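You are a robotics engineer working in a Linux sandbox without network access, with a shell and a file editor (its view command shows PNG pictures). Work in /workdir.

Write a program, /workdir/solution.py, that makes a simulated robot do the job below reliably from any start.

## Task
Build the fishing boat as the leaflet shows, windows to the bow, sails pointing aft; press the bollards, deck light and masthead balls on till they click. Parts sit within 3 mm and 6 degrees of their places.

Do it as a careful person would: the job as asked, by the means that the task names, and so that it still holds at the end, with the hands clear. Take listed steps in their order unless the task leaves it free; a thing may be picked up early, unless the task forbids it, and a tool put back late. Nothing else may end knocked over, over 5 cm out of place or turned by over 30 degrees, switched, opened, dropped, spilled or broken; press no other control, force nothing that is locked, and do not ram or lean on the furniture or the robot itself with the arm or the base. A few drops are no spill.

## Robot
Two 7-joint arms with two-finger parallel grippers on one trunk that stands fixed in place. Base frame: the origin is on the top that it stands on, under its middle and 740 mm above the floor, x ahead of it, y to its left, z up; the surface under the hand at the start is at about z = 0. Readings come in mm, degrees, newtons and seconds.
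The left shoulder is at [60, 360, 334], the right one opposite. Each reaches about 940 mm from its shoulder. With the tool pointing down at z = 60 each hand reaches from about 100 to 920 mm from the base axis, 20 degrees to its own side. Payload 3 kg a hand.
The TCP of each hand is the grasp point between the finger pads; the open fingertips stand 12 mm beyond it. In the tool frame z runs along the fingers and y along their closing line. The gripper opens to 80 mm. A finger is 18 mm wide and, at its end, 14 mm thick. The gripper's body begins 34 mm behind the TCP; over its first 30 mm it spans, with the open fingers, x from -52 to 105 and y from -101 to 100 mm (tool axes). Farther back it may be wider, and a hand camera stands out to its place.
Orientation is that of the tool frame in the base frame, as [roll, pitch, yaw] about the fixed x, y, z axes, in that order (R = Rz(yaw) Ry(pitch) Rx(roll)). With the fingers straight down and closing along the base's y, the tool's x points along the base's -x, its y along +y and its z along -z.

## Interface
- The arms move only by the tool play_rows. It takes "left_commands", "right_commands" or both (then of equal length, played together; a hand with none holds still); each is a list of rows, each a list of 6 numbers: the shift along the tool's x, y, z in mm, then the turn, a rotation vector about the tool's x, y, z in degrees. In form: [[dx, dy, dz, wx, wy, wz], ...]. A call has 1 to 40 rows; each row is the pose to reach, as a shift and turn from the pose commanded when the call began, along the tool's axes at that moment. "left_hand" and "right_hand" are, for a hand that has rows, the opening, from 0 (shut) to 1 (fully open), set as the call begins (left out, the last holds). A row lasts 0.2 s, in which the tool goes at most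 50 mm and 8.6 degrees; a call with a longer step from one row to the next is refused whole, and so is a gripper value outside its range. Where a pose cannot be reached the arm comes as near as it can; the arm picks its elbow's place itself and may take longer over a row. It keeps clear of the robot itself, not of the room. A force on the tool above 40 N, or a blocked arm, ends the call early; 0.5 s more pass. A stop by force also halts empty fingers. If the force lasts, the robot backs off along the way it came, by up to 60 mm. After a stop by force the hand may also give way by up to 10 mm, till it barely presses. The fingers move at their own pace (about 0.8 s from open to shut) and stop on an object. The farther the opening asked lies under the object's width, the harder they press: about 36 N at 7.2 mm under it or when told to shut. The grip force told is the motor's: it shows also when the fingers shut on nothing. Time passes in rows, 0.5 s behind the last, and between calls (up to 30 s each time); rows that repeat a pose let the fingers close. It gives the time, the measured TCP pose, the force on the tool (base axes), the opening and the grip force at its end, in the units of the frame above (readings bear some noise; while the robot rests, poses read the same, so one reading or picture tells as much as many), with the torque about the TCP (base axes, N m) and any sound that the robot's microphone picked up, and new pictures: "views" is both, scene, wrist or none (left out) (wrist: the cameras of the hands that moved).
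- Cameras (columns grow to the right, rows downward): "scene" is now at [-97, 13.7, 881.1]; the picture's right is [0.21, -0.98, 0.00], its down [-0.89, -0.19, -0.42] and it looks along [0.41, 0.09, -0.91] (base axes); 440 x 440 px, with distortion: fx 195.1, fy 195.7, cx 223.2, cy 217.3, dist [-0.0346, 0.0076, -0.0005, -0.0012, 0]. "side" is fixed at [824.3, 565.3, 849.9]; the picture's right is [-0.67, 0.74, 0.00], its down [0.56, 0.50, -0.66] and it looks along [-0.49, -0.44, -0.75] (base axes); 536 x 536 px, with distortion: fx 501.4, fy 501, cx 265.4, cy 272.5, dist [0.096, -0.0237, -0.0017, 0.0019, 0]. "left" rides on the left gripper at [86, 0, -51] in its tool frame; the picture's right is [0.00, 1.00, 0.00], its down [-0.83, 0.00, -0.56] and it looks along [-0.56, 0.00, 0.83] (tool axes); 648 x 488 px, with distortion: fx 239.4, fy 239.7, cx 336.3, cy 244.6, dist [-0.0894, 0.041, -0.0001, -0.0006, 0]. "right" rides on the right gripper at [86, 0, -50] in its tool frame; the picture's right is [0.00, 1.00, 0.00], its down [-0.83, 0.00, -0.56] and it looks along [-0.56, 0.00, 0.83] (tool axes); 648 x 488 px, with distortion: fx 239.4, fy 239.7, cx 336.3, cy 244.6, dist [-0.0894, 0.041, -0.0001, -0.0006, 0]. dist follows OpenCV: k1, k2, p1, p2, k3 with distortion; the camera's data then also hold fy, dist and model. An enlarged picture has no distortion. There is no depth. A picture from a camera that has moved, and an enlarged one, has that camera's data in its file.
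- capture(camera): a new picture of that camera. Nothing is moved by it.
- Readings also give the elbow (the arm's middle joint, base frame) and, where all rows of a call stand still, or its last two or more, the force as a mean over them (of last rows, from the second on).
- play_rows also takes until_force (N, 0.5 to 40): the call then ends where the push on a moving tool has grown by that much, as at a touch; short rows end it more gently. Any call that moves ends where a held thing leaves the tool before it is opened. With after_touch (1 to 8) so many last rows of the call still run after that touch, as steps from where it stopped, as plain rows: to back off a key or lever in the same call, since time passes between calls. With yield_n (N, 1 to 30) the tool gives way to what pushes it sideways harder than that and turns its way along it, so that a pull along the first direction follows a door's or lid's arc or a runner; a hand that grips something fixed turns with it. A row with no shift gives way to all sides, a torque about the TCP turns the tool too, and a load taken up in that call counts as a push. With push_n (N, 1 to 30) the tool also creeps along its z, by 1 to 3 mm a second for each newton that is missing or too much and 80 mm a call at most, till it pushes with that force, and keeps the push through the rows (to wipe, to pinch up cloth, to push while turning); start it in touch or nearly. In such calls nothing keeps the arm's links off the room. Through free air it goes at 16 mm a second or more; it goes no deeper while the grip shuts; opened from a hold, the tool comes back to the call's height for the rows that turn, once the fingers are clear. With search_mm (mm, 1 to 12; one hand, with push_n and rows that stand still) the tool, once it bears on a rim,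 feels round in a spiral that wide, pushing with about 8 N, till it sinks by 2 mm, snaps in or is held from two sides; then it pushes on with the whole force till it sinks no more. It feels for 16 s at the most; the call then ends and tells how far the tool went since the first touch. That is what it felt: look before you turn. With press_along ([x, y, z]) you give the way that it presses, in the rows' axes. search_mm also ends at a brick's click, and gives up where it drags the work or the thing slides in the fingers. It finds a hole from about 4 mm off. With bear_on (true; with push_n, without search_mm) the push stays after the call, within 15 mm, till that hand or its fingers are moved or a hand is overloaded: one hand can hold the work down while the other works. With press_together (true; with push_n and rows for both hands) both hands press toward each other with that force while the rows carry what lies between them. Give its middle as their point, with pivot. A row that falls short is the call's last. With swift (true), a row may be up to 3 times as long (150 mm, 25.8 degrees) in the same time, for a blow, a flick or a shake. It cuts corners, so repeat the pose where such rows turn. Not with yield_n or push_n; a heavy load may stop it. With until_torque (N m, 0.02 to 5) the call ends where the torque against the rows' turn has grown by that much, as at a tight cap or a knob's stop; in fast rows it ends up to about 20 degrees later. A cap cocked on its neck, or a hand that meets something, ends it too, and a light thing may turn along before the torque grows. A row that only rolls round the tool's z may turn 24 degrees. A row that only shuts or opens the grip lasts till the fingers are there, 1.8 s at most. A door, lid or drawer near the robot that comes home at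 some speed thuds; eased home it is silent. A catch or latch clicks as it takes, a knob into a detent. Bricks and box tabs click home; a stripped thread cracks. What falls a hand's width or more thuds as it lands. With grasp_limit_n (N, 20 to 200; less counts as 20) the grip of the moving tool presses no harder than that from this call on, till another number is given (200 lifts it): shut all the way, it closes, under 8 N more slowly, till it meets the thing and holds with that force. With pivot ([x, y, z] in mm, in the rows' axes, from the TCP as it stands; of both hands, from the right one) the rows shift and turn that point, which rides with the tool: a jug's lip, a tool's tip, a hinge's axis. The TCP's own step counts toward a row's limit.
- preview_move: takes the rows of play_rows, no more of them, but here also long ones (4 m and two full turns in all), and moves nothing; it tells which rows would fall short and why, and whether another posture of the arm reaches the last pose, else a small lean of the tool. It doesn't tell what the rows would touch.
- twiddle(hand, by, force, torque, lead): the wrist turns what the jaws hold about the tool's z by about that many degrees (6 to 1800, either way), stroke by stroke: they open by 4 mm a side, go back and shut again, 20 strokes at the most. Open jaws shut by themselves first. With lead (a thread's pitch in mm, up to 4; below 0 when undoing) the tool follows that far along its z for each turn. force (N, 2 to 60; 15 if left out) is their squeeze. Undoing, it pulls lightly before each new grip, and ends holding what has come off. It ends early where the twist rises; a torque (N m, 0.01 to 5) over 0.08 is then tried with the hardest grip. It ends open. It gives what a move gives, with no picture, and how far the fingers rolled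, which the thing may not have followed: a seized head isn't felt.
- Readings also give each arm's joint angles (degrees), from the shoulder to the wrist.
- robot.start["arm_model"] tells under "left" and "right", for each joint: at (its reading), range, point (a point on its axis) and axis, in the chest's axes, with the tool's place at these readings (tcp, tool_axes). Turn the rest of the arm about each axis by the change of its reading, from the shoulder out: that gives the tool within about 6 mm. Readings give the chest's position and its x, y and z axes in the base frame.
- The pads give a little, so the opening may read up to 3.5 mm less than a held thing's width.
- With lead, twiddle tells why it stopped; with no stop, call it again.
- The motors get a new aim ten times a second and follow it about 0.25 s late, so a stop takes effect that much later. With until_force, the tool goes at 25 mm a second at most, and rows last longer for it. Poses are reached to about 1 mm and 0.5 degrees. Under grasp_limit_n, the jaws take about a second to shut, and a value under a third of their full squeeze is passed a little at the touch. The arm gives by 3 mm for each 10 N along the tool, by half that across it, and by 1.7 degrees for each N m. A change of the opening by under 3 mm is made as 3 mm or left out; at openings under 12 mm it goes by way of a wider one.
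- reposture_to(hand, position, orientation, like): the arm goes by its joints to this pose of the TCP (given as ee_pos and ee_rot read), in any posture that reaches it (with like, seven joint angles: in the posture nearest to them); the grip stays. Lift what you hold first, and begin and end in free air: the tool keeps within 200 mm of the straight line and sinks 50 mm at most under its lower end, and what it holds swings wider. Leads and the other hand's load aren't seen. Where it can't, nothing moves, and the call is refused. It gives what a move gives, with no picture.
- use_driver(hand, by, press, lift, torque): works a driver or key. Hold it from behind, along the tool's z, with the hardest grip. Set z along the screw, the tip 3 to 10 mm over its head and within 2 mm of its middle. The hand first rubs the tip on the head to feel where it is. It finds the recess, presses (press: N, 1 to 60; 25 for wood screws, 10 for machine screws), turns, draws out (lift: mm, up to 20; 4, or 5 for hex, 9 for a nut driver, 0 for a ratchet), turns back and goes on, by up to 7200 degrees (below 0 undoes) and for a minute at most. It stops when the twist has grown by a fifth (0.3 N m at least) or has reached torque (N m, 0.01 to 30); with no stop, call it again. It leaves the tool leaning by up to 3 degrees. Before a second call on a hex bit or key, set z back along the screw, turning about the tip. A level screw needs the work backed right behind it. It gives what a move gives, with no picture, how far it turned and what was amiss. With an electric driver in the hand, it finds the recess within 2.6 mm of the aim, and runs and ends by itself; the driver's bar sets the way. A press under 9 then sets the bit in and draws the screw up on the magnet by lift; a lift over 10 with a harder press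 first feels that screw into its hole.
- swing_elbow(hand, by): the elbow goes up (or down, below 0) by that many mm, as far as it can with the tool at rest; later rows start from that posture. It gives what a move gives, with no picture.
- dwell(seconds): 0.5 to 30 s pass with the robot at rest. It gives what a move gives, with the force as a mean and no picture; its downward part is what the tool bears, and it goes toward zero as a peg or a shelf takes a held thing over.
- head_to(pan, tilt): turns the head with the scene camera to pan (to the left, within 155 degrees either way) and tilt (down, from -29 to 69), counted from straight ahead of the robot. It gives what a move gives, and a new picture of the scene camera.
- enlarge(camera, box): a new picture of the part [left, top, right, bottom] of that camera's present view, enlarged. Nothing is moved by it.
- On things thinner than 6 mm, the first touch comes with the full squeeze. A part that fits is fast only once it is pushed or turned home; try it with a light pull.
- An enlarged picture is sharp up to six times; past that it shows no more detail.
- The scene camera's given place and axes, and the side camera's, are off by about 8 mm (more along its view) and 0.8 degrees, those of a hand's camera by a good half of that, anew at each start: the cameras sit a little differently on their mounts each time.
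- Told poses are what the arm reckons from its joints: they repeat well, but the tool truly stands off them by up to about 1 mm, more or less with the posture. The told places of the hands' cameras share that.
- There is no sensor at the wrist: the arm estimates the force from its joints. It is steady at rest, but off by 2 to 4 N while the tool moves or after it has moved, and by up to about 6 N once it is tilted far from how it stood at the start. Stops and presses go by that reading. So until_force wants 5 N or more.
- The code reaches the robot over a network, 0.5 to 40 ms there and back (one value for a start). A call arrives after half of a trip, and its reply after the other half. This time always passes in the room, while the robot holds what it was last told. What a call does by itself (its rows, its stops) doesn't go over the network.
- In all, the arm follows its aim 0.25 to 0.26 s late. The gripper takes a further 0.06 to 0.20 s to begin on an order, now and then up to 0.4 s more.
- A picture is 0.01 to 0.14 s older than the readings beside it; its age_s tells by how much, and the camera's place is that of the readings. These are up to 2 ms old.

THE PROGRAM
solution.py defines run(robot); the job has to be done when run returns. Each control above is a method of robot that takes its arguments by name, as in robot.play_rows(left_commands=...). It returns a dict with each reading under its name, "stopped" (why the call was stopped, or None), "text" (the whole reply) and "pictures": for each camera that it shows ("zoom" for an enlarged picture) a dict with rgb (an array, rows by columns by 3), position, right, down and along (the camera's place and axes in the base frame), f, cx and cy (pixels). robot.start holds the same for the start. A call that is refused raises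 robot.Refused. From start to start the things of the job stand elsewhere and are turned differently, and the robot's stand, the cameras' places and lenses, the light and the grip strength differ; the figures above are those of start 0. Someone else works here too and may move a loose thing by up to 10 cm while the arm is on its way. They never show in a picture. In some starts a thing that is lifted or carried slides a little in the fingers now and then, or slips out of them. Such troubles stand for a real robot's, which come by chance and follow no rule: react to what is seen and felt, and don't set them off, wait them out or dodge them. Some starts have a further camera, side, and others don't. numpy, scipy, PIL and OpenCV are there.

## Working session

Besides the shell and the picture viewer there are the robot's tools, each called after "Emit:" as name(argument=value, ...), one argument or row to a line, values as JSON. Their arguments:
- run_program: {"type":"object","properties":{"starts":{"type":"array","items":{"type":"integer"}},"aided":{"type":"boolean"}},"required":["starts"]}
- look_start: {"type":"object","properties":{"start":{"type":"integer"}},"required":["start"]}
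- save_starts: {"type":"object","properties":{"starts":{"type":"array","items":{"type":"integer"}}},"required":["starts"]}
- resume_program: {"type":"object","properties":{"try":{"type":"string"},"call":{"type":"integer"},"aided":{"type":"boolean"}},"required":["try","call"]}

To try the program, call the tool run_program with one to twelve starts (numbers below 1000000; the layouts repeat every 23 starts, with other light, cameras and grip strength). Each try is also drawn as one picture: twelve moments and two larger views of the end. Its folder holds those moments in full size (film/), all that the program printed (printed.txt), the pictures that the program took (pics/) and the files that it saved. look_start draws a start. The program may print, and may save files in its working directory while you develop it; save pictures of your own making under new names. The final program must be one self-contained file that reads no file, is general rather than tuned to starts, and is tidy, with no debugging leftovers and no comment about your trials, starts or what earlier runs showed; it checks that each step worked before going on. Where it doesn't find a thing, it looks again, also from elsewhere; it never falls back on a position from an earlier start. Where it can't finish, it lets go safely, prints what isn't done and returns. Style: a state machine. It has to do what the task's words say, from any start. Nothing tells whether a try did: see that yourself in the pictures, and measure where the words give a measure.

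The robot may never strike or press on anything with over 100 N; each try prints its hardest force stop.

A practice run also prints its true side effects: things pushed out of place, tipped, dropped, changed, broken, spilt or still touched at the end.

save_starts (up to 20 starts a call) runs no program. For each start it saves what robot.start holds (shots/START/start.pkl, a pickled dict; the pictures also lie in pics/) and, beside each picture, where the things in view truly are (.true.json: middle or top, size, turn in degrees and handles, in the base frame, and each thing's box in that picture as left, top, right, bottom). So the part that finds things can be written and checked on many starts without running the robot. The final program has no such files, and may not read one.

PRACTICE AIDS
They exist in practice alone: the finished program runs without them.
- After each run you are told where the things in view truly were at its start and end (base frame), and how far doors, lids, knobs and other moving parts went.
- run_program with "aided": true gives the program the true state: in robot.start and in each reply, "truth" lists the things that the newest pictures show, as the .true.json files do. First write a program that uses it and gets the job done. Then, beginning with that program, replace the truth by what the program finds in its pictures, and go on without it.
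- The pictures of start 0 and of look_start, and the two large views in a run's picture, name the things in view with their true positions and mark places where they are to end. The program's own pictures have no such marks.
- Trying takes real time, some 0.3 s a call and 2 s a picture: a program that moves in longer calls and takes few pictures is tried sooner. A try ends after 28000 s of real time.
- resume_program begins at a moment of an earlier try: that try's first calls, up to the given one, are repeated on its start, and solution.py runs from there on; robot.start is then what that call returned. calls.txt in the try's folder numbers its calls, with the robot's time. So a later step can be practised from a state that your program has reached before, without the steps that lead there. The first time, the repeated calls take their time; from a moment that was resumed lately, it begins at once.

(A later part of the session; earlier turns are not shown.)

```bash
cd /workdir && sed -n '991,1125p' runs/034_start73/log.txt | grep -vE "track:|find: |examine|ringed|== search" | cut -c1-190 | head -70; grep "masthead ball (" runs/034_start73/log.txt | head -3; sed -n '1440,1462p' runs/034_start73/log.txt | grep -vE "track:|find: " | cut -c1-170
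```

```text
[706] == plan aft masthead ball t=1053
[706]   transfer: right cost 2.3 (pick 1.7 place 0.6) w15/27 grip [ 0. -0. 14.] tilt 0 slant 0/0 q [  3.   3.   1. 162.  -0.  15. -41.] -> [ 66.   5.   3. 125.  -0.  51. -97.] z 206 idle 0 0
[706] == approach aft masthead ball t=1053
   [709] r rows1 [0. 0. 0. 0. 0. 0.] right_hand=0.34 -> [425.3, -336.9, 89.2] F [-2.7, 1.3, 0.2] w 27.2 0.1 
[711]   find_again: (422.91 -337.06 -0.00 | yaw 0.0 lean 0.0) 0.1s
[711] == take aft masthead ball t=1057
   [712] r rows4 [ 1.9  1.5 39.9 -0.1 -0.1 -0.1] until_force=10 -> [422.1, -336.6, 49.4] F [-1.1, -1.1, 0.5] w 27.2 0.0 
[713]   triangulate: 2 (422.91 -336.96 -0.15 | yaw 45.0 lean 0.0) [-0.03, -0.51, 49.36]
   [714] r rows8 [-0.  -0.5 35.4 -0.1 -0.1 -0.1] until_force=10 -> [422.9, -337.3, 13.3] F [-0.5, -0.1, 1.8] w 27.2 0.1 
[715]   triangulate: 3 (423.20 -336.58 -0.67 | yaw 45.0 lean 0.0) [-0.79, 0.3, 14.03]
   [716] r rows1 [0. 0. 0. 0. 0. 0.] right_hand=0.0 -> [422.8, -337.3, 13.3] F [-0.7, -0.5, 1.7] w 14.4 25.9 
   [717] r rows7 [ -0.4   0.4 -75.6   0.    0.    0. ]  -> [422.8, -337.2, 89.2] F [-1.2, 1.0, -2.9] w 14.4 25.5 
[717] == carry aft masthead ball t=1065
[720]   measure_grip: [-0.0, -0.0, 0.4, 0.0, -0.0, -0.0] share 0.65 0.79 part (253.49 150.28 243.16 | yaw 166.4 lean 0.6) 0.1s
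[720] == sight aft masthead ball t=1068
   [721] r rows3 [-25.   -0.   -0.2   0.    0.    0. ] until_force=10 -> [229.5, 155.3, 256.5] F [0.7, -0.6, -1.8] w 14.0 26.1 
[723]   measure_seat: (255.37 152.63 191.92 | yaw -103.7 lean 1.3) hull (222.47 18.22 -0.05 | yaw -103.7 lean 0.0) 0.6s
[723] == aim aft masthead ball t=1070
   [724] r rows6 [26.1 -3.7 37.9 -1.1 -0.9  0. ] until_force=14 -> [256.0, 153.4, 218.6] F [0.7, 0.3, 1.2] w 14.0 25.8 
[725]   measure_grip: [-0.0, -0.0, -0.0, 0.0, -0.0, 0.0] share 0.79 0.79 part (255.07 153.06 204.54 | yaw 166.3 lean 0.9) 0.1s
[725] == press aft masthead ball t=1073
   [726] r rows8 [ 0.1  0.1 10.7  0.   0.   0. ] until_force=7 -> [256.2, 153.2, 208.2] F [-1.3, -0.1, 2.5] w 14.0 26.1 
   [727] r rows1 [-0.3  0.1  1.4  0.   0.   0. ]  -> [256.3, 153.3, 208.0] F [-1.3, -0.3, 5.2] w 14.0 25.9 
   [728] r rows1 [-0.2  0.1  1.4  0.   0.   0. ]  -> [255.7, 153.4, 208.0] F [-1.4, -0.7, 7.6] w 14.0 25.9 
   [729] r rows1 [-0.3  0.2  1.4  0.   0.   0. ]  -> [256.1, 153.3, 207.9] F [-1.7, -0.5, 8.9] w 14.0 25.4 
   [730] r rows1 [-0.3  0.2  1.4  0.   0.   0. ]  -> [255.6, 153.4, 207.8] F [-0.6, -0.7, 10.2] w 14.0 26.3 
   [731] r rows1 [-0.1  0.2  1.4  0.   0.   0. ]  -> [255.1, 153.8, 207.4] F [-1.2, -1.3, 13.0] w 14.0 25.7 
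   [732] r rows1 [-0.1  0.1 -5.   0.   0.   0. ]  -> [254.8, 152.9, 207.8] F [-2.5, -1.0, 3.8] w 14.0 26.1 
[733]   measure_grip: [0.0, 0.0, 0.1, -0.0, -0.0, 0.0] share 0.63 0.63 part (253.73 152.45 194.06 | yaw 166.4 lean 1.2) 0.1s
   [734] r rows1 [-0.4  0.3  1.4  0.   0.   0. ]  -> [254.5, 153.3, 207.7] F [-2.1, -1.5, 4.8] w 14.0 26.2 
   [735] r rows1 [-0.3  0.3  1.4  0.   0.   0. ]  -> [253.9, 152.9, 207.5] F [-0.5, 0.2, 6.0] w 14.0 25.7 
   [736] r rows1 [-0.2  0.   1.4  0.   0.   0. ]  -> [254.4, 153.3, 207.4] F [-0.1, -0.5, 10.9] w 14.0 25.6 
   [737] r rows1 [-0.1  0.1  1.4  0.   0.   0. ]  -> [253.9, 152.9, 207.0] F [0.2, -0.7, 12.7] w 14.0 25.6 
   [738] r rows1 [-0.   0.1  1.4  0.   0.   0. ]  -> [253.7, 153.5, 205.6] F [-0.2, 0.1, 13.9] w 14.0 25.8 
   [739] r rows1 [-0.1  0.   1.4  0.   0.   0. ]  -> [254.1, 153.7, 205.3] F [-1.9, -0.4, 17.0] w 14.0 26.0 
   [740] r rows1 [-0.3  0.2  1.4  0.   0.   0. ]  -> [253.5, 153.1, 202.6] F [-1.7, 0.0, 13.5] w 14.0 26.1 
   [741] r rows1 [-0.1  0.1 -3.8  0.   0.   0. ]  -> [253.2, 152.3, 202.5] F [-2.0, 0.8, 4.8] w 14.0 26.5 
[742]   measure_grip: [-0.0, 0.0, 5.3, -0.0, -0.0, 0.0] share 0.06 0.63 part (252.38 152.23 194.20 | yaw 166.4 lean 1.1) 0.1s
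[742] == let_go aft masthead ball t=1086
   [743] r rows1 [0. 0. 0. 0. 0. 0.] right_hand=0.28 -> [253.2, 152.3, 202.8] F [-2.0, 1.3, -1.4] w 22.0 0.0 
   [744] r rows5 [ -0.8   1.  -53.5   0.    0.    0. ]  -> [253.1, 151.7, 253.7] F [0.2, 0.9, -1.3] w 22.0 0.0 
[744] == check aft masthead ball t=1089
[745]   measure_fitted: 1 cover 0.74 share 0.33 off [-2.81, 0.28, 4.83] [-0.3, -1.3, 0.0] 0.1s
[745] == push_home aft masthead ball t=1089
   [747] r rows1 [0. 0. 0. 0. 0. 0.] right_hand=0.0 -> [255.8, 153.0, 303.1] F [-1.9, -1.1, -2.7] w 0.0 20.1 
   [749] r rows15 [-0.4  0.1 72.8  0.   0.   0. ] until_force=7 -> [255.6, 152.9, 284.1] F [-1.6, -0.6, -1.4] w 0.0 19.9 stopped in row 6 (right hand): the force on the tool changed by as mu
   [750] r rows1 [0.  0.  1.4 0.  0.  0. ]  -> [255.7, 153.0, 282.8] F [-1.7, -0.6, -0.2] w 0.0 19.8 
   [751] r rows1 [-0.   0.   1.4  0.   0.   0. ]  -> [255.6, 153.0, 281.4] F [-1.9, 0.8, 1.5] w 0.0 19.4 
   [752] r rows1 [-0.1 -0.2  1.4  0.   0.   0. ]  -> [255.6, 153.2, 279.8] F [0.0, 0.2, 1.5] w 0.0 19.5 
   [753] r rows1 [ 0.1 -0.2  1.4  0.   0.   0. ]  -> [255.4, 153.0, 278.9] F [-0.8, 0.8, 2.0] w 0.0 19.7 
   [754] r rows1 [-0.  -0.2  1.4  0.   0.   0. ]  -> [255.8, 153.2, 277.4] F [-1.7, 0.7, 0.4] w 0.0 19.7 
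   [755] r rows1 [-0.1 -0.2  1.4  0.   0.   0. ]  -> [255.8, 153.3, 275.8] F [-0.9, -0.2, 0.0] w 0.0 19.6 
   [756] r rows1 [ 0.1 -0.1  1.4  0.   0.   0. ]  -> [255.8, 153.6, 274.5] F [-1.1, -0.1, 1.4] w 0.0 20.3 
   [757] r rows1 [ 0.  -0.1  1.4  0.   0.   0. ]  -> [255.9, 153.7, 273.1] F [-0.3, 0.5, 2.5] w 0.0 19.6 
   [758] r rows1 [ 0.1 -0.2  1.4  0.   0.   0. ]  -> [256.7, 153.5, 271.8] F [-1.3, -1.2, 0.4] w 0.0 19.6 
   [759] r rows1 [0.1 0.1 1.4 0.  0.  0. ]  -> [256.7, 153.7, 270.6] F [-1.8, -0.6, 2.4] w 0.0 20.0 
   [760] r rows1 [-0.  -0.  -0.4  0.   0.   0. ]  -> [256.7, 153.7, 270.7] F [-1.9, -0.6, 2.4] w 0.0 20.1 
   [761] r rows3 [  0.   -0.1 -32.4   0.    0.    0. ]  -> [256.8, 154.1, 303.4] F [-0.6, 0.5, -0.3] w 0.0 19.8 
[761] == check aft masthead ball t=1102
[761] == push_home aft masthead ball t=1102
   [763] r rows1 [0. 0. 0. 0. 0. 0.] right_hand=0.0 -> [256.3, 152.9, 348.2] F [-1.3, -1.0, 0.3] w 0.0 20.2 
   [765] r rows15 [-0.8  0.2 72.3  0.   0.   0. ] until_force=7 -> [255.3, 153.6, 276.6] F [-1.1, -0.1, 1.0] w 0.0 19.9 
   [766] r rows1 [0.  0.  1.4 0.  0.  0. ]  -> [255.3, 153.6, 275.3] F [-1.7, 1.5, 1.4] w 0.0 19.6 
   [767] r rows1 [-0.2 -0.2  1.4  0.   0.   0. ]  -> [255.3, 153.4, 273.4] F [-1.0, 0.9, 1.8] w 0.0 19.4 
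   [768] r rows1 [-0.1 -0.1  1.4  0.   0.   0. ]  -> [255.1, 153.5, 272.5] F [-0.4, -1.7, 2.9] w 0.0 20.0 
   [769] r rows1 [0.2 0.2 1.4 0.  0.  0. ]  -> [255.3, 153.5, 270.8] F [-1.6, 0.1, 2.6] w 0.0 20.0 
   [770] r rows1 [-0.1  0.   1.4  0.   0.   0. ]  -> [255.1, 153.5, 269.9] F [-1.5, -0.6, 1.9] w 0.0 20.4 
   [771] r rows1 [-0.   0.1  1.4  0.   0.   0. ]  -> [255.3, 153.5, 267.9] F [-0.1, 1.5, 0.6] w 0.0 19.6 
   [772] r rows1 [ 0.  -0.3  1.4  0.   0.   0. ]  -> [255.1, 153.5, 266.7] F [-0.4, -0.2, 0.7] w 0.0 20.0 
   [773] r rows1 [ 0.1 -0.   1.4  0.   0.   0. ]  -> [255.2, 153.6, 265.4] F [-1.1, -0.5, 1.6] w 0.0 19.7 
[38]   examine: fore masthead ball (397.73 201.56 -0.00 | yaw -0.0 lean 0.0) cover 0.93 share 0.86 0.1s
[48]   examine: fore masthead ball (654.42 -378.65 -0.00 | yaw 0.0 lean 0.0) cover 0.38 share 0.29 0.0s
[52]   examine: fore masthead ball (425.11 -336.88 -0.00 | yaw -0.0 lean 0.0) cover 0.92 share 0.88 0.1s
[966] == search aft masthead ball t=1362
[966]   next_target: [270.  20.   0.] missing ['aft masthead ball'] 0.0s
[970]   measure_fitted: 1 cover 0.74 share 0.37 off [-0.07, -0.24, 9.6] [0.0, -0.0, 0.0] 0.2s
[971]   examine: fore masthead ball (260.36 260.47 -0.00 | yaw 0.0 lean 0.0) cover 0.45 share 0.32 0.3s
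[971]   identify: [270.4 265.7  12. ] r27 STRANGER 0.4s
[971] == search aft masthead ball t=1366
[971]   next_target: [170. -10.   0.] missing ['aft masthead ball'] 0.0s
[974]   measure_fitted: 1 cover 0.56 share 0.10 off [0.02, 0.0, -0.03] [0.0, 0.0, -0.0] 0.2s
[975]   examine: fore masthead ball (415.77 327.66 28.50 | yaw -0.0 lean 180.0) cover 0.61 share 0.48 0.3s
[975]   identify: [434.1 340.7  24. ] r31  0.4s
[975] == search aft masthead ball t=1370
[975] == plan aft masthead ball t=1370
[975]   transfer: NONE 1.7s
[975]   transfer: NONE 17.3s
[975] BLOCKED no way to bring the aft masthead ball to its place
[975] == recover aft masthead ball t=1370
[975] == search aft masthead ball t=1370
```

```bash
cd /workdir && wc -l src/*.py && ls runs | tail -15 && cat dev/opt.py && cat dev/ed.py
```

```text
    99 src/a_geometry.py
   151 src/b_shapes.py
   250 src/c_vision.py
   208 src/d_kit.py
   173 src/e_arm.py
   255 src/f_world.py
   411 src/g_plan.py
   221 src/h_hand.py
    21 src/head.py
   559 src/i_scout.py
   576 src/j_builder.py
  2924 total
032_start7
032_start8
033_start22
034_start15
034_start22
034_start56
034_start62
034_start63
034_start64
034_start68
034_start70
034_start73
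034_start74
034_start75
034_start77
OPT['stop']=None
ATTEMPTS=30
import os
def _p(f): return f if os.path.exists(f) else '/workdir/src/'+f
def sub(f,old,new):
    path=_p(f); s=open(path).read(); assert s.count(old)==1,(path,old[:60],s.count(old)); open(path,'w').write(s.replace(old,new))
def between(f,a,b,new):
    path=_p(f); s=open(path).read(); assert s.count(a)==1,(path,a,s.count(a)); i=s.index(a); j=len(s) if b is None else s.index(b,i); open(path,'w').write(s[:i]+new+s[j:])
```

```bash
cd /workdir && cat src/j_builder.py
```

```text
# ---------------------------------------------------------------- the job

MID_LOOK = 35.0         # an empty hand takes a second look this high over its grip
LAST_LOOK = 3.0         # a held part gets a last look this high over its peg
TRIAL_PRESS, GENTLE_PRESS, FIRM_PRESS = 9.0, 15.0, 29.0     # N: on a rim, against rubbing, and to make a part click
# Where to feel for a peg, from its measured place: along the camera's view, where that is least sure, and across.
FEELERS = ((0, 0), (1.7, 0), (-1.7, 0), (0, 1.7), (0, -1.7), (3.4, 0), (-3.4, 0), (0, 0))
TOLERANCES = (2.5, 3.5, 5.0)    # how proud (mm), how turned and how tipped (degrees) a fitted part may look
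ATTEMPTS = 40           # how often one step may look round, plan or recover


class State(enum.Enum):
    LOOK_ROUND = enum.auto()
    CALIBRATE = enum.auto()
    SEARCH = enum.auto()
    SURVEY = enum.auto()
    MAKE_ROOM = enum.auto()
    PLAN = enum.auto()
    APPROACH = enum.auto()
    TAKE = enum.auto()
    CARRY = enum.auto()
    SET_ASIDE = enum.auto()
    SIGHT = enum.auto()
    AIM = enum.auto()
    SET_ON = enum.auto()
    PRESS = enum.auto()
    LIFT_OFF = enum.auto()
    LET_GO = enum.auto()
    PUSH_HOME = enum.auto()
    CHECK = enum.auto()
    RECOVER = enum.auto()
    PUT_DOWN = enum.auto()
    GIVE_UP = enum.auto()
    FINISH = enum.auto()
    DONE = enum.auto()


class Builder:
    """The state machine. Each state is a method that returns the next state."""

    def __init__(self, robot):
        self.world = World(robot.start)
        self.hands = {arm: Hand(robot, self.world, arm) for arm in self.world.arms}
        self.planner = Planner(self.world)
        self.scout = Scout(robot, self.world)
        self.scout.measure_table(self.scout.head_view(robot.start["pictures"]["scene"]), 250)
        self.uncalibrated = list(self.hands.values())
        self.todo = list(STEPS)
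        self.put_off = set()        # the steps that there is no way to do till something else has been cleared away
        self.cramped = None         # the parts to be set aside ahead of their turn, with the tries left for each
        self.berth = None           # where the hull goes to make room for one of them; it is moved only once
        self.attempts = Counter()   # at each step, since the last one was done
        self.rounds = 0             # how often the head has looked round
        self.feelers = []           # the offsets that are left to try for its peg
        self.setbacks = 0           # how often the held part's way had to be planned anew
        self.rejected = False       # the step's part is on the boat, but has to be taken and set on again
        self.pushes = 0             # how often the fingertips have pressed on it
        self.felt = False           # they have felt how high it stands
        self.trouble = None         # the latest thing that went wrong
        self.hints = []             # where lost parts may well be: (point, how far round it)
        self.overview = None        # the head's picture of the table
        self.unconfirmed = []       # what the head has found there, and a hand's camera is still to look at
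        self.transfer = None        # the plan for the part in work
        self.hand = None            # the hand that carries it out
        self.views = []             # close views of the part before it is gripped
        self.seat = None            # where the part is to end, as last measured

    def run(self, state=State.LOOK_ROUND):
        while state is not State.DONE:
            if state in (State.LOOK_ROUND, State.PLAN, State.RECOVER):
                self.attempts[self.step] += 1
                state = state if self.attempts[self.step] <= ATTEMPTS else State.GIVE_UP
            try:
                state = getattr(self, state.name.lower())()
            except (Trouble, ArithmeticError, LookupError, ValueError) as trouble:
                self.trouble, state = trouble, State.RECOVER

    @property
    def step(self):
        """The leaflet's next step, passing over those that are put off and those that build on them."""
        free = (step for k, step in enumerate(self.todo) if step not in self.put_off
                and all(math.dist(step.seat[:2], under.seat[:2]) > 25 for under in self.todo[:k]))
        return next(free, self.todo[0])

    @property
    def part(self):
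        return self.transfer.part

    @property
    def target(self):
        return self.transfer.targets.poses[self.transfer.place.index]

    def can_rest(self, hand, rest):
        return hand.stands_at(rest) or self.world.arm_room(hand.arm, rest, hand.arm.spheres, [hand.load])[0] > -LEEWAY

    def park(self, hand, rests=None):
        for rest in self.planner.rests(hand.arm) if rests is None else rests:
            if self.can_rest(hand, rest):
                return hand.travel(rest)
        raise Blocked(f"no place to park the {hand.name} arm")

    def go(self, reach, idle):
        """Parks the other arm and travels to the reach, which is not tried again if that fails."""
        hand, other = self.hands[reach.arm], self.hands[self.world.other(reach.arm)]
        try:
            if not self.can_rest(other, idle):
                self.park(hand)
            self.park(other, [idle])
            hand.travel(reach.posture)
        except Blocked:
            self.world.refused[reach.arm].append(reach.posture)
            raise
        return hand

    def go_best(self, find_reach, hands=None):
        """Sends the hand with the cheapest reach there; returns that hand, or None if neither has a reach."""
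        options = []
        for hand in hands or [hand for hand in self.hands.values() if not hand.load]:
            for idle in self.planner.idles(hand.arm):
                reach = find_reach(hand.arm, idle)
                if reach:
                    options.append((reach.cost + self.planner.parking(hand.arm, idle), reach, idle))
                    break
        return self.go(*min(options, key=lambda option: option[0])[1:]) if options else None

    def go_and_look(self, point, distance, hands=None, **how):
        return self.go_best(lambda arm, idle: self.planner.viewpoint(arm, point, distance, idle=idle, **how), hands)

    def look_round(self):
        """With the arms out of the way, in another place each time, the head finds the hull, rack and leaflet."""
        self.rounds += 1
        for hand in self.hands.values():
            self.park(hand, np.roll(self.planner.rests(hand.arm), 3 - 3 * self.rounds, 0))
        self.overview = self.scout.head_zoom()
        if not self.scout.find_furniture(self.overview):
            raise Trouble("the hull, the rack or the leaflet is not to be seen")
        self.scout.measure_table(self.overview, 250)
        self.world.unknown = min(self.world.unknown, 110.0)
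        self.unconfirmed = [self.world.rack]
        return State.CALIBRATE if self.uncalibrated else State.SEARCH

    def calibrate(self):
        """One hand learns how its camera sits, from three views of the hull."""
        hand, hull = self.uncalibrated[0], self.world.hull.pose
        middle = carry(hull, DECK * UP)
        hull_views, finger_views = [], []
        for side in ((-1, 0), (0.4, -hand.arm.side), (0.4, hand.arm.side)):
            if self.go_and_look(middle, 240, [hand], slants=(20, 10), side=side, skip=[self.world.hull]):
                hull_views.append(self.scout.wide(hand))
                finger_views.append(hand.look(hand.pose[:3, 3], 62))
        hull = calibrate(hand, hull, hull_views, finger_views) if len(hull_views) > 1 else None
        if hull is None:
            raise Trouble(f"the {hand.name} camera's pictures of the hull don't agree")
        if len(self.uncalibrated) == len(self.hands):
            self.scout.realign(self.overview, hull)
        self.uncalibrated.remove(hand)
        self.scout.scan(hand)
        if self.uncalibrated:
            return State.CALIBRATE
        self.scout.note_bare(self.overview)
        return State.SEARCH

    def next_target(self):
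        """The point of the table where a missing part is likeliest to be."""
        spots = [(point, 25.0) for point, radius in self.scout.spots(self.overview) if radius < 65 and not self.hints]
        target = self.scout.next_target([*self.hints, *spots, (self.world.hull.pose[:3, 3], 300.0)])
        if target is None:
            self.scout.start_over()
            self.scout.tumbled |= {part.kind for part in self.world.parts.values() if part.pose is None}
            self.attempts[self.step] += ATTEMPTS // 4
            raise Trouble("a part is nowhere to be seen")
        return target

    def search(self):
        """Looks at one more piece of the table, till the rack has been seen from near by and every part is found."""
        if self.world.complete and not self.unconfirmed:
            if self.world.unknown:
                self.scout.map_clutter()
            self.hints = []
            return State.SURVEY if self.cramped is None else State.PLAN
        hand = self.go_and_look(self.unconfirmed.pop().pose[:3, 3] if self.unconfirmed else self.next_target(), 350)
        if hand and not self.scout.scan(hand):
            return State.LOOK_ROUND
        return State.SEARCH

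    def miss(self, part, point, reach):
        """Notes that a part has to be looked for round a point."""
        part.local = part.parent = None
        self.rejected, self.pushes, self.felt = False, 0, False
        self.scout.lost |= {step for step in self.todo if self.world.parts[step] is part}
        self.hints.append((point, reach))
        self.scout.start_over()
        return State.SEARCH

    def survey(self):
        """Finds the parts that the growing boat would box in, and whether the hull shuts one of them in already."""
        planner, parts, bare = self.planner, self.world.parts, self.scout.cells[self.scout.bare]
        steps = [step for step in self.todo if planner.boxed_in(self.todo, step, bare)]
        self.cramped = {parts[step]: 4 for step in steps}
        for step in steps if self.berth is None else ():
            if planner.stuck(self.todo, step, bare):
                self.berth = planner.better_berth(self.todo, parts[step], bare)
                return State.PLAN if self.berth is None else State.MAKE_ROOM
        return State.PLAN

    def make_room(self):
        """Slides the hull a little over the table, holding it by the rim of its hold."""
        hull, berth = self.world.hull, self.berth
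        planned, self.cramped, self.berth = hull.pose, None, None
        hand = self.go_best(self.planner.rim_grip)
        if hand:
            hand.release(RIM_OPENING)
            if not self.scout.scan(hand):
                return State.LOOK_ROUND
            hand.dive()
            if not hand.glide(hull.pose @ inverse(planned) @ raised(hand.pose, -APPROACH), 5, until_force=10):
                raise Blocked("the fingers didn't get round the rim of the hold")
            hand.play(STANDSTILL, 0)
            grip = inverse(hull.pose) @ hand.pose
            hand.glide(berth @ grip, 2, until_force=20)
            moved = hand.pose @ inverse(grip)
            hull.put(frame(moved[:3, 3] * [1, 1, 0], yaw_of(moved)))
            hull.evidence, self.unconfirmed = 0.0, [hull]
            hand.release(RIM_OPENING)
            hand.withdraw()
        self.berth = berth
        return State.SEARCH

    def next_transfer(self):
        """What brings the job on: saving a part from being boxed in, the step itself, or making the step possible."""
        planner, parts, bare = self.planner, self.world.parts, self.scout.cells[self.scout.bare]
        for step in self.todo[1:]:
            transfer = self.cramped.get(parts[step]) and planner.staging(self.todo, step, bare)
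            if transfer:
                self.cramped[parts[step]] -= 1
                return transfer
        part = parts[self.step]
        transfer = planner.fitting(self.step)
        for step in sorted(self.todo, key=lambda step: gap(parts[step].pose, part.pose)):
            if not transfer and parts[step].parent is None and gap(parts[step].pose, part.pose) < 150:
                transfer = planner.staging(self.todo, step, bare)
        return transfer

    def plan(self):
        if self.hand and self.hand.load:
            self.transfer.place = None
            self.setbacks += 1
            return State.CARRY
        if not self.world.complete:
            return State.SEARCH
        if self.world.parts[self.step].parent is self.world.hull and not self.rejected:
            return State.CHECK
        self.transfer = self.next_transfer()
        if not self.transfer:
            step = self.step
            if not any(self.world.refused.values()):
                self.put_off.add(step)
            self.world.forget_refusals()
            self.attempts[step] += ATTEMPTS // 5
            raise Trouble(f"no way to bring the {step.name} to its place")
        self.hand = self.hands[self.transfer.pick.arm]
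        return State.APPROACH

    def approach(self):
        """Goes to where the part is expected, and makes sure that it still lies there."""
        hand, part, transfer, hold = self.hand, self.part, self.transfer, self.transfer.hold
        planned = transfer.pick.pose @ inverse(hold["stance"])
        self.go(transfer.pick, transfer.idle)
        hand.release(hold["opening"])
        if not self.scout.scan(hand):
            return State.LOOK_ROUND
        if part.pose is not None and gap(part.pose, planned) > 15:
            return State.SEARCH
        view = part.pose is not None and self.scout.find_again(hand, part)
        if not view:
            return self.miss(part, planned[:3, 3], 100.0)
        found = aligned(part.kind, part.pose, planned)
        room = self.planner.hand_room((found @ hold["stance"])[None], APPROACH, hold["opening"], [part],
                                      lean=hold["lean"])[0]
        if gap(found, planned) > 6 or angle(found, planned) > 8 or room <= -LEEWAY:
            return State.SEARCH
        part.put(found, part.parent)
        self.views = [view]
        return State.TAKE

    def take(self):
        """Comes down round the part in two stages, measuring it at each, then grips and lifts it."""
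        hand, part, hold = self.hand, self.part, self.transfer.hold
        pose, parent, top = part.pose, part.parent, hand.pose[2, 3]
        hand.dive(hold["lean"])
        for height, pace in ((MID_LOOK, 12), (0.0, 5)):
            if not hand.glide(raised(pose @ hold["stance"], height, hold["lean"]), pace, until_force=10):
                self.world.refused[hand.arm].append(self.transfer.pick.posture)
                raise Blocked("the fingers didn't get round the part")
            self.views.append(self.scout.close_view(hand, part))
            pose = self.scout.triangulate(self.views, part, pose)
            if pose is None:
                raise Trouble("the part is not where it was")
        if not hand.grasp(part, pose, hold):
            hand.release(hold["opening"])
            self.world.refused[hand.arm].append(self.transfer.pick.posture)
            raise Trouble("the grip missed the part")
        if not hand.withdraw(**({"until_force": 14} if parent else {})) and parent:
            hand.way_out = top
            hand.glide(pose @ hand.grip, 5, until_force=10)
            hand.let_go(hold["opening"], pose, parent)
            raise Blocked("the part didn't come free")
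        self.setbacks = 0
        return State.CARRY

    def replan_place(self, choices):
        """Finds a new way to put the part down as it sits in the fingers, or else lets the table undo its sag."""
        hand, transfer = self.hand, self.transfer
        idles = [transfer.idle, *self.planner.idles(hand.arm)]
        for grip, targets in [*((hand.grip, targets) for targets in choices), (hand.first_grip, self.free_spots())]:
            transfer.hold["grip"] = grip
            for drop, idle in itertools.product((0, 2, 4, 8, 12) if targets.aside else (0, 2, 4), idles):
                place = self.planner.placing(hand.arm, self.part, transfer.hold, targets.raised(drop), idle)
                if place:
                    hand.grip, transfer.targets, transfer.place, transfer.idle = grip, targets.raised(drop), place, idle
                    return
        self.world.forget_refusals()
        raise Blocked("no way to put the part down")

    def free_spots(self):
        return self.planner.free_spots(self.part, self.scout.cells[self.scout.bare])

    def carry(self):
        """Brings the held part over its target, and looks how it sits in the fingers.

        A part that has twice failed to go on is rather set aside, to be gripped anew.
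        """
        transfer = self.transfer
        if transfer.place is None:
            seats, spots = self.planner.seats(self.step), self.free_spots()
            anew = self.setbacks > 1 and not self.step.racked
            self.replan_place([spots] if transfer.targets.aside else [spots, seats] if anew else [seats, spots])
        self.go(transfer.place, transfer.idle)
        if transfer.targets.aside and self.setbacks:
            return State.SET_ASIDE
        self.scout.measure_grip(self.hand)
        if self.has_slid():
            return State.PLAN
        self.feelers = list(FEELERS)
        return State.SET_ASIDE if transfer.targets.aside else State.SIGHT

    def has_slid(self):
        """Whether the part sits so differently in the fingers that the plan no longer holds."""
        transfer, grip, index = self.transfer, self.hand.grip, self.transfer.place.index
        room = self.planner.hand_room(transfer.targets.poses[[index]] @ grip, transfer.targets.heights[index],
                                      transfer.hold["width"] + RELEASE_PLAY, [self.part])[0]
        return room <= -LEEWAY or gap(transfer.hold["grip"], grip) > 6 or angle(transfer.hold["grip"], grip) > 7

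    def set_aside(self):
        """Lowers the part on to the table, to take it anew from there."""
        hand, part, transfer, rest = self.hand, self.part, self.transfer, self.target
        hand.dive()
        hand.glide(shifted(rest, 7 * UP) @ hand.grip, 5, until_force=8)
        hand.glide(shifted(rest, -1 * UP) @ hand.grip, 1.5, until_force=6)
        if gap(part.pose, rest) > 6:
            raise Trouble("something lies where the part was to be set down")
        hand.let_go(transfer.hold["width"] + RELEASE_PLAY, rest)
        if lean_of(rest) > 45:
            self.scout.tumbled.add(part.kind)
        self.cramped.pop(part, None)
        return State.PLAN

    def sight(self):
        """Measures the seat from above. The hand draws back from a masthead, which the held part would hide."""
        hand = self.hand
        if self.step.on in (FORE_MAST, AFT_MAST):
            hand.glide(shifted(hand.pose, 25 * np.cross(hand.pose[:3, 1], UP)), 10, until_force=10)
        wide = self.scout.wide(hand)
        if self.scout.track(wide, self.world.hull) is False:
            return State.LOOK_ROUND
        self.seat = self.scout.measure_seat(hand, self.step, wide)
        if self.step.kind.swivels:
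            self.seat = self.seat @ frame(yaw=50 * round(yaw_of(inverse(self.seat) @ self.target) / 50))
        hand.dive()
        return State.AIM

    def seated_tool(self, height):
        """The tool's pose with the held part that high over its seat."""
        return aligned(self.part.kind, self.seat, self.part.pose) @ frame(height * UP) @ self.hand.grip

    def height(self):
        """How high the held part is over its seat."""
        return (inverse(self.seat) @ self.part.pose)[2, 3]

    def last_height(self):
        """How high over its seat the held part is to be let go."""
        return max(self.target[2, 3] - self.seat[2, 3], 0) + 0.6

    def aim(self):
        """Brings the held part close over its peg, looking again at how it sits in the fingers."""
        hand, across = self.hand, self.hand.pose[:3, 1]
        feeler = np.dot(self.feelers.pop(0), [np.cross(across, UP), across])
        for _ in range(3):
            if not hand.glide(shifted(self.seated_tool(self.step.slide + LAST_LOOK), feeler), 8, until_force=14):
                self.world.refused[hand.arm].append(self.transfer.place.posture)
                raise Blocked(f"something is in the way over the {self.step.name}'s place")
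            self.scout.measure_grip(hand)
            if self.has_slid():
                hand.withdraw()
                return State.PLAN
            aimed = shifted(self.seated_tool(self.height()), feeler)
            if gap(hand.pose, aimed) < 0.7 and angle(hand.pose, aimed) < 1.5:
                break
        hand.tare()
        return State.PRESS if self.step.kind.clicks else State.SET_ON

    def sink(self, height, pace):
        """Goes down along the peg till the held part is that high over its seat, or meets something."""
        self.hand.glide(shifted(self.hand.pose, (height - self.height()) * self.seat[:3, 2]), pace, until_force=7)

    def bear_down(self, force, travel):
        """Presses on the held part, and looks whether it has given way in the fingers instead."""
        self.hand.press(force, travel)
        if not self.hand.clicked:
            self.scout.measure_grip(self.hand, pressed=True)

    def lower(self, height, pace):
        """Brings the held part down to that height, pressing gently where it rubs; tells whether it got there."""
        for _ in range(4):
            self.sink(height, pace)
            stop = self.height()
            if stop > height + 1:
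                self.bear_down(GENTLE_PRESS, min(stop - height, 5))
            if self.height() < height + 1 or self.height() > stop - 3:
                break
        return self.height() < height + 2.5

    def set_on(self):
        """Slides the part down its peg, slowly at first."""
        end = self.last_height()
        if self.lower(max(self.step.slide - 4.5, end), 1.5) and (self.lower(end, 4) or self.height() < end + 10):
            return State.LET_GO
        return State.LIFT_OFF

    def press(self):
        """Presses the held part on: lightly till it is past the rim of its peg, and only then firmly."""
        self.sink(self.last_height() + 1, 1.5)
        for force, depth in ((TRIAL_PRESS if self.feelers else FIRM_PRESS, 2.5), (FIRM_PRESS, 4)):
            self.bear_down(force, self.height() + 1.2)
            if self.hand.clicked:
                break
            if self.height() > self.step.slide - depth:
                return State.LIFT_OFF
        return State.LET_GO

    def lift_off(self):
        """The part has met the rim of its peg: lifts it, to try a little to the side."""
        self.hand.withdraw()
        if not self.feelers:
            raise Trouble(f"the {self.step.name} doesn't go on")
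        return State.SIGHT

    def let_go(self):
        seat = aligned(self.part.kind, self.seat, self.world.hull.pose)
        self.rejected, self.pushes, self.felt = False, 0, False
        self.hand.let_go(self.transfer.hold["width"] + RELEASE_PLAY, seat, self.world.hull)
        return State.CHECK

    def push_home(self):
        """Presses the part on with the shut fingertips, which also feel how high it stands."""
        part = self.part
        self.pushes += 1
        hand = self.go_best(lambda arm, idle: self.planner.prod(arm, part, idle))
        if hand:
            self.hand = hand
            hand.release(0)
            self.scout.track(self.scout.wide(hand), self.world.hull)
            hand.dive()
            hand.clicked = False
            top, tip = part.shape.high * UP, FINGERTIP * UP
            hand.glide(shifted(hand.pose, carry(part.pose, top + 5 * UP) - carry(hand.pose, tip)), 5, until_force=7)
            hand.tare()
            hand.press(FIRM_PRESS if part.kind.clicks else GENTLE_PRESS, 13)
            if part.kind.clicks:
                part.put(shifted(part.pose, (carry(hand.pose, tip) - carry(part.pose, top)) * UP), self.world.hull)
                self.felt = True
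            hand.withdraw()
        return State.CHECK

    def faults(self):
        """How far the step's part stands proud of its seat, and by how much it is turned and tipped."""
        local, period = self.part.local, self.part.kind.period
        return np.array([local[2, 3] - self.step.seat[2], period and abs(wrap(yaw_of(local), period)), lean_of(local)])

    def look_from_abeam(self, part, distance):
        """Takes a free hand to see a part on the boat from the side, a sail from half aft; the view, or None."""
        hull = self.world.hull.pose
        side = hull[:2, 1] * np.sign(part.local[1, 3].round(-1) or -hull[:2, 1] @ hull[:2, 3])
        side = side - part.kind.swivels * part.pose[:2, 0]
        hand = self.go_and_look(carry(part.pose, part.shape.middle), distance, slants=(40, 30, 50, 20), side=side,
                                skip=[part])
        if hand:
            self.scout.track(self.scout.wide(hand), self.world.hull)
            return self.scout.close_view(hand, part, 14)
        return None

    def inspect(self):
        """Measures the part on the boat, from a second side if one picture leaves doubt; tells whether it is there."""
        step, part, kind = self.step, self.part, self.step.kind
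        views = [self.scout.close_view(self.hand, part, 14)]
        if not kind.swivels:
            sighting = self.scout.measure_fitted(views, step, self.world.seat(step))
            plain = sighting.credible and (not kind.tokens or facing(views, kind, part.pose) > 0.3)
            if (kind.clicks and sighting.cover > 0.4) or (plain and (self.faults() <= TOLERANCES).all()):
                return True
        view = self.look_from_abeam(part, 200)
        sighting = self.scout.measure_fitted([*views, view] if view else views, step, self.world.seat(step))
        return sighting.cover > 0.25 and (kind.clicks or sighting.share > 0.3)

    def check(self):
        """A part is in place once it has clicked, or is seen or felt there. Else it is pressed, retaken or sought."""
        step, part = self.step, self.part
        if not (step.kind.clicks and self.hand.clicked):
            if not (self.faults()[0] > -3.5 if self.felt else self.inspect()):
                return self.miss(part, part.pose[:3, 3], 150.0)
            proud, turned, tipped = self.faults() > TOLERANCES
            if self.pushes < 2 and (proud or tipped or step.kind.clicks):
                return State.PUSH_HOME
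            if turned or tipped or self.faults()[0] > (2.5 if self.felt else 5):
                self.rejected = True
                return State.PLAN
        part.local = frame(step.seat, yaw_of(part.local))
        self.todo.remove(step)
        self.attempts, self.put_off = Counter(), set()
        self.world.forget_refusals()
        return State.PLAN if self.todo else State.FINISH

    def recover(self):
        """Gets the hands into free air, notes a part that has slipped, and picks the job up from what is known."""
        hand = self.hand
        if isinstance(self.trouble, Slipped) and hand.load:
            self.scout.tumbled.add(self.part.kind)
            if hand.still_holds():
                return State.PUT_DOWN
            hand.load = None
            self.miss(self.part, hand.pose[:3, 3], 80.0)
        for hand in self.hands.values():
            hand.withdraw()
        return State.LOOK_ROUND if self.uncalibrated else State.SEARCH

    def put_down(self):
        """Lowers the held part till it touches, however it hangs: over a free spot, unless it is low down already."""
        hand, part = self.hand, self.part
        if hand.way_out == -np.inf:
            with contextlib.suppress(Blocked):
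                self.replan_place([self.free_spots()])
                self.go(self.transfer.place, self.transfer.idle)
            hand.dive()
        hand.glide(shifted(hand.pose, -hand.pose[2, 3] * UP), 3, until_force=8)
        hand.let_go(self.transfer.hold["width"] + PICK_PLAY, part.pose)
        return self.miss(part, hand.pose[:3, 3], 80.0)

    def give_up(self):
        """Puts down what is held, and tells what is not done."""
        with contextlib.suppress(Trouble):
            self.recover()
            if self.hand and self.hand.load:
                self.put_down()
        print(f"Not done: {', '.join(step.name for step in self.todo)} ({self.trouble}).")
        return State.FINISH

    def finish(self):
        for hand in self.hands.values():
            with contextlib.suppress(Trouble):
                self.park(hand)
        return State.DONE


def run(robot):
    Builder(robot).run()
```

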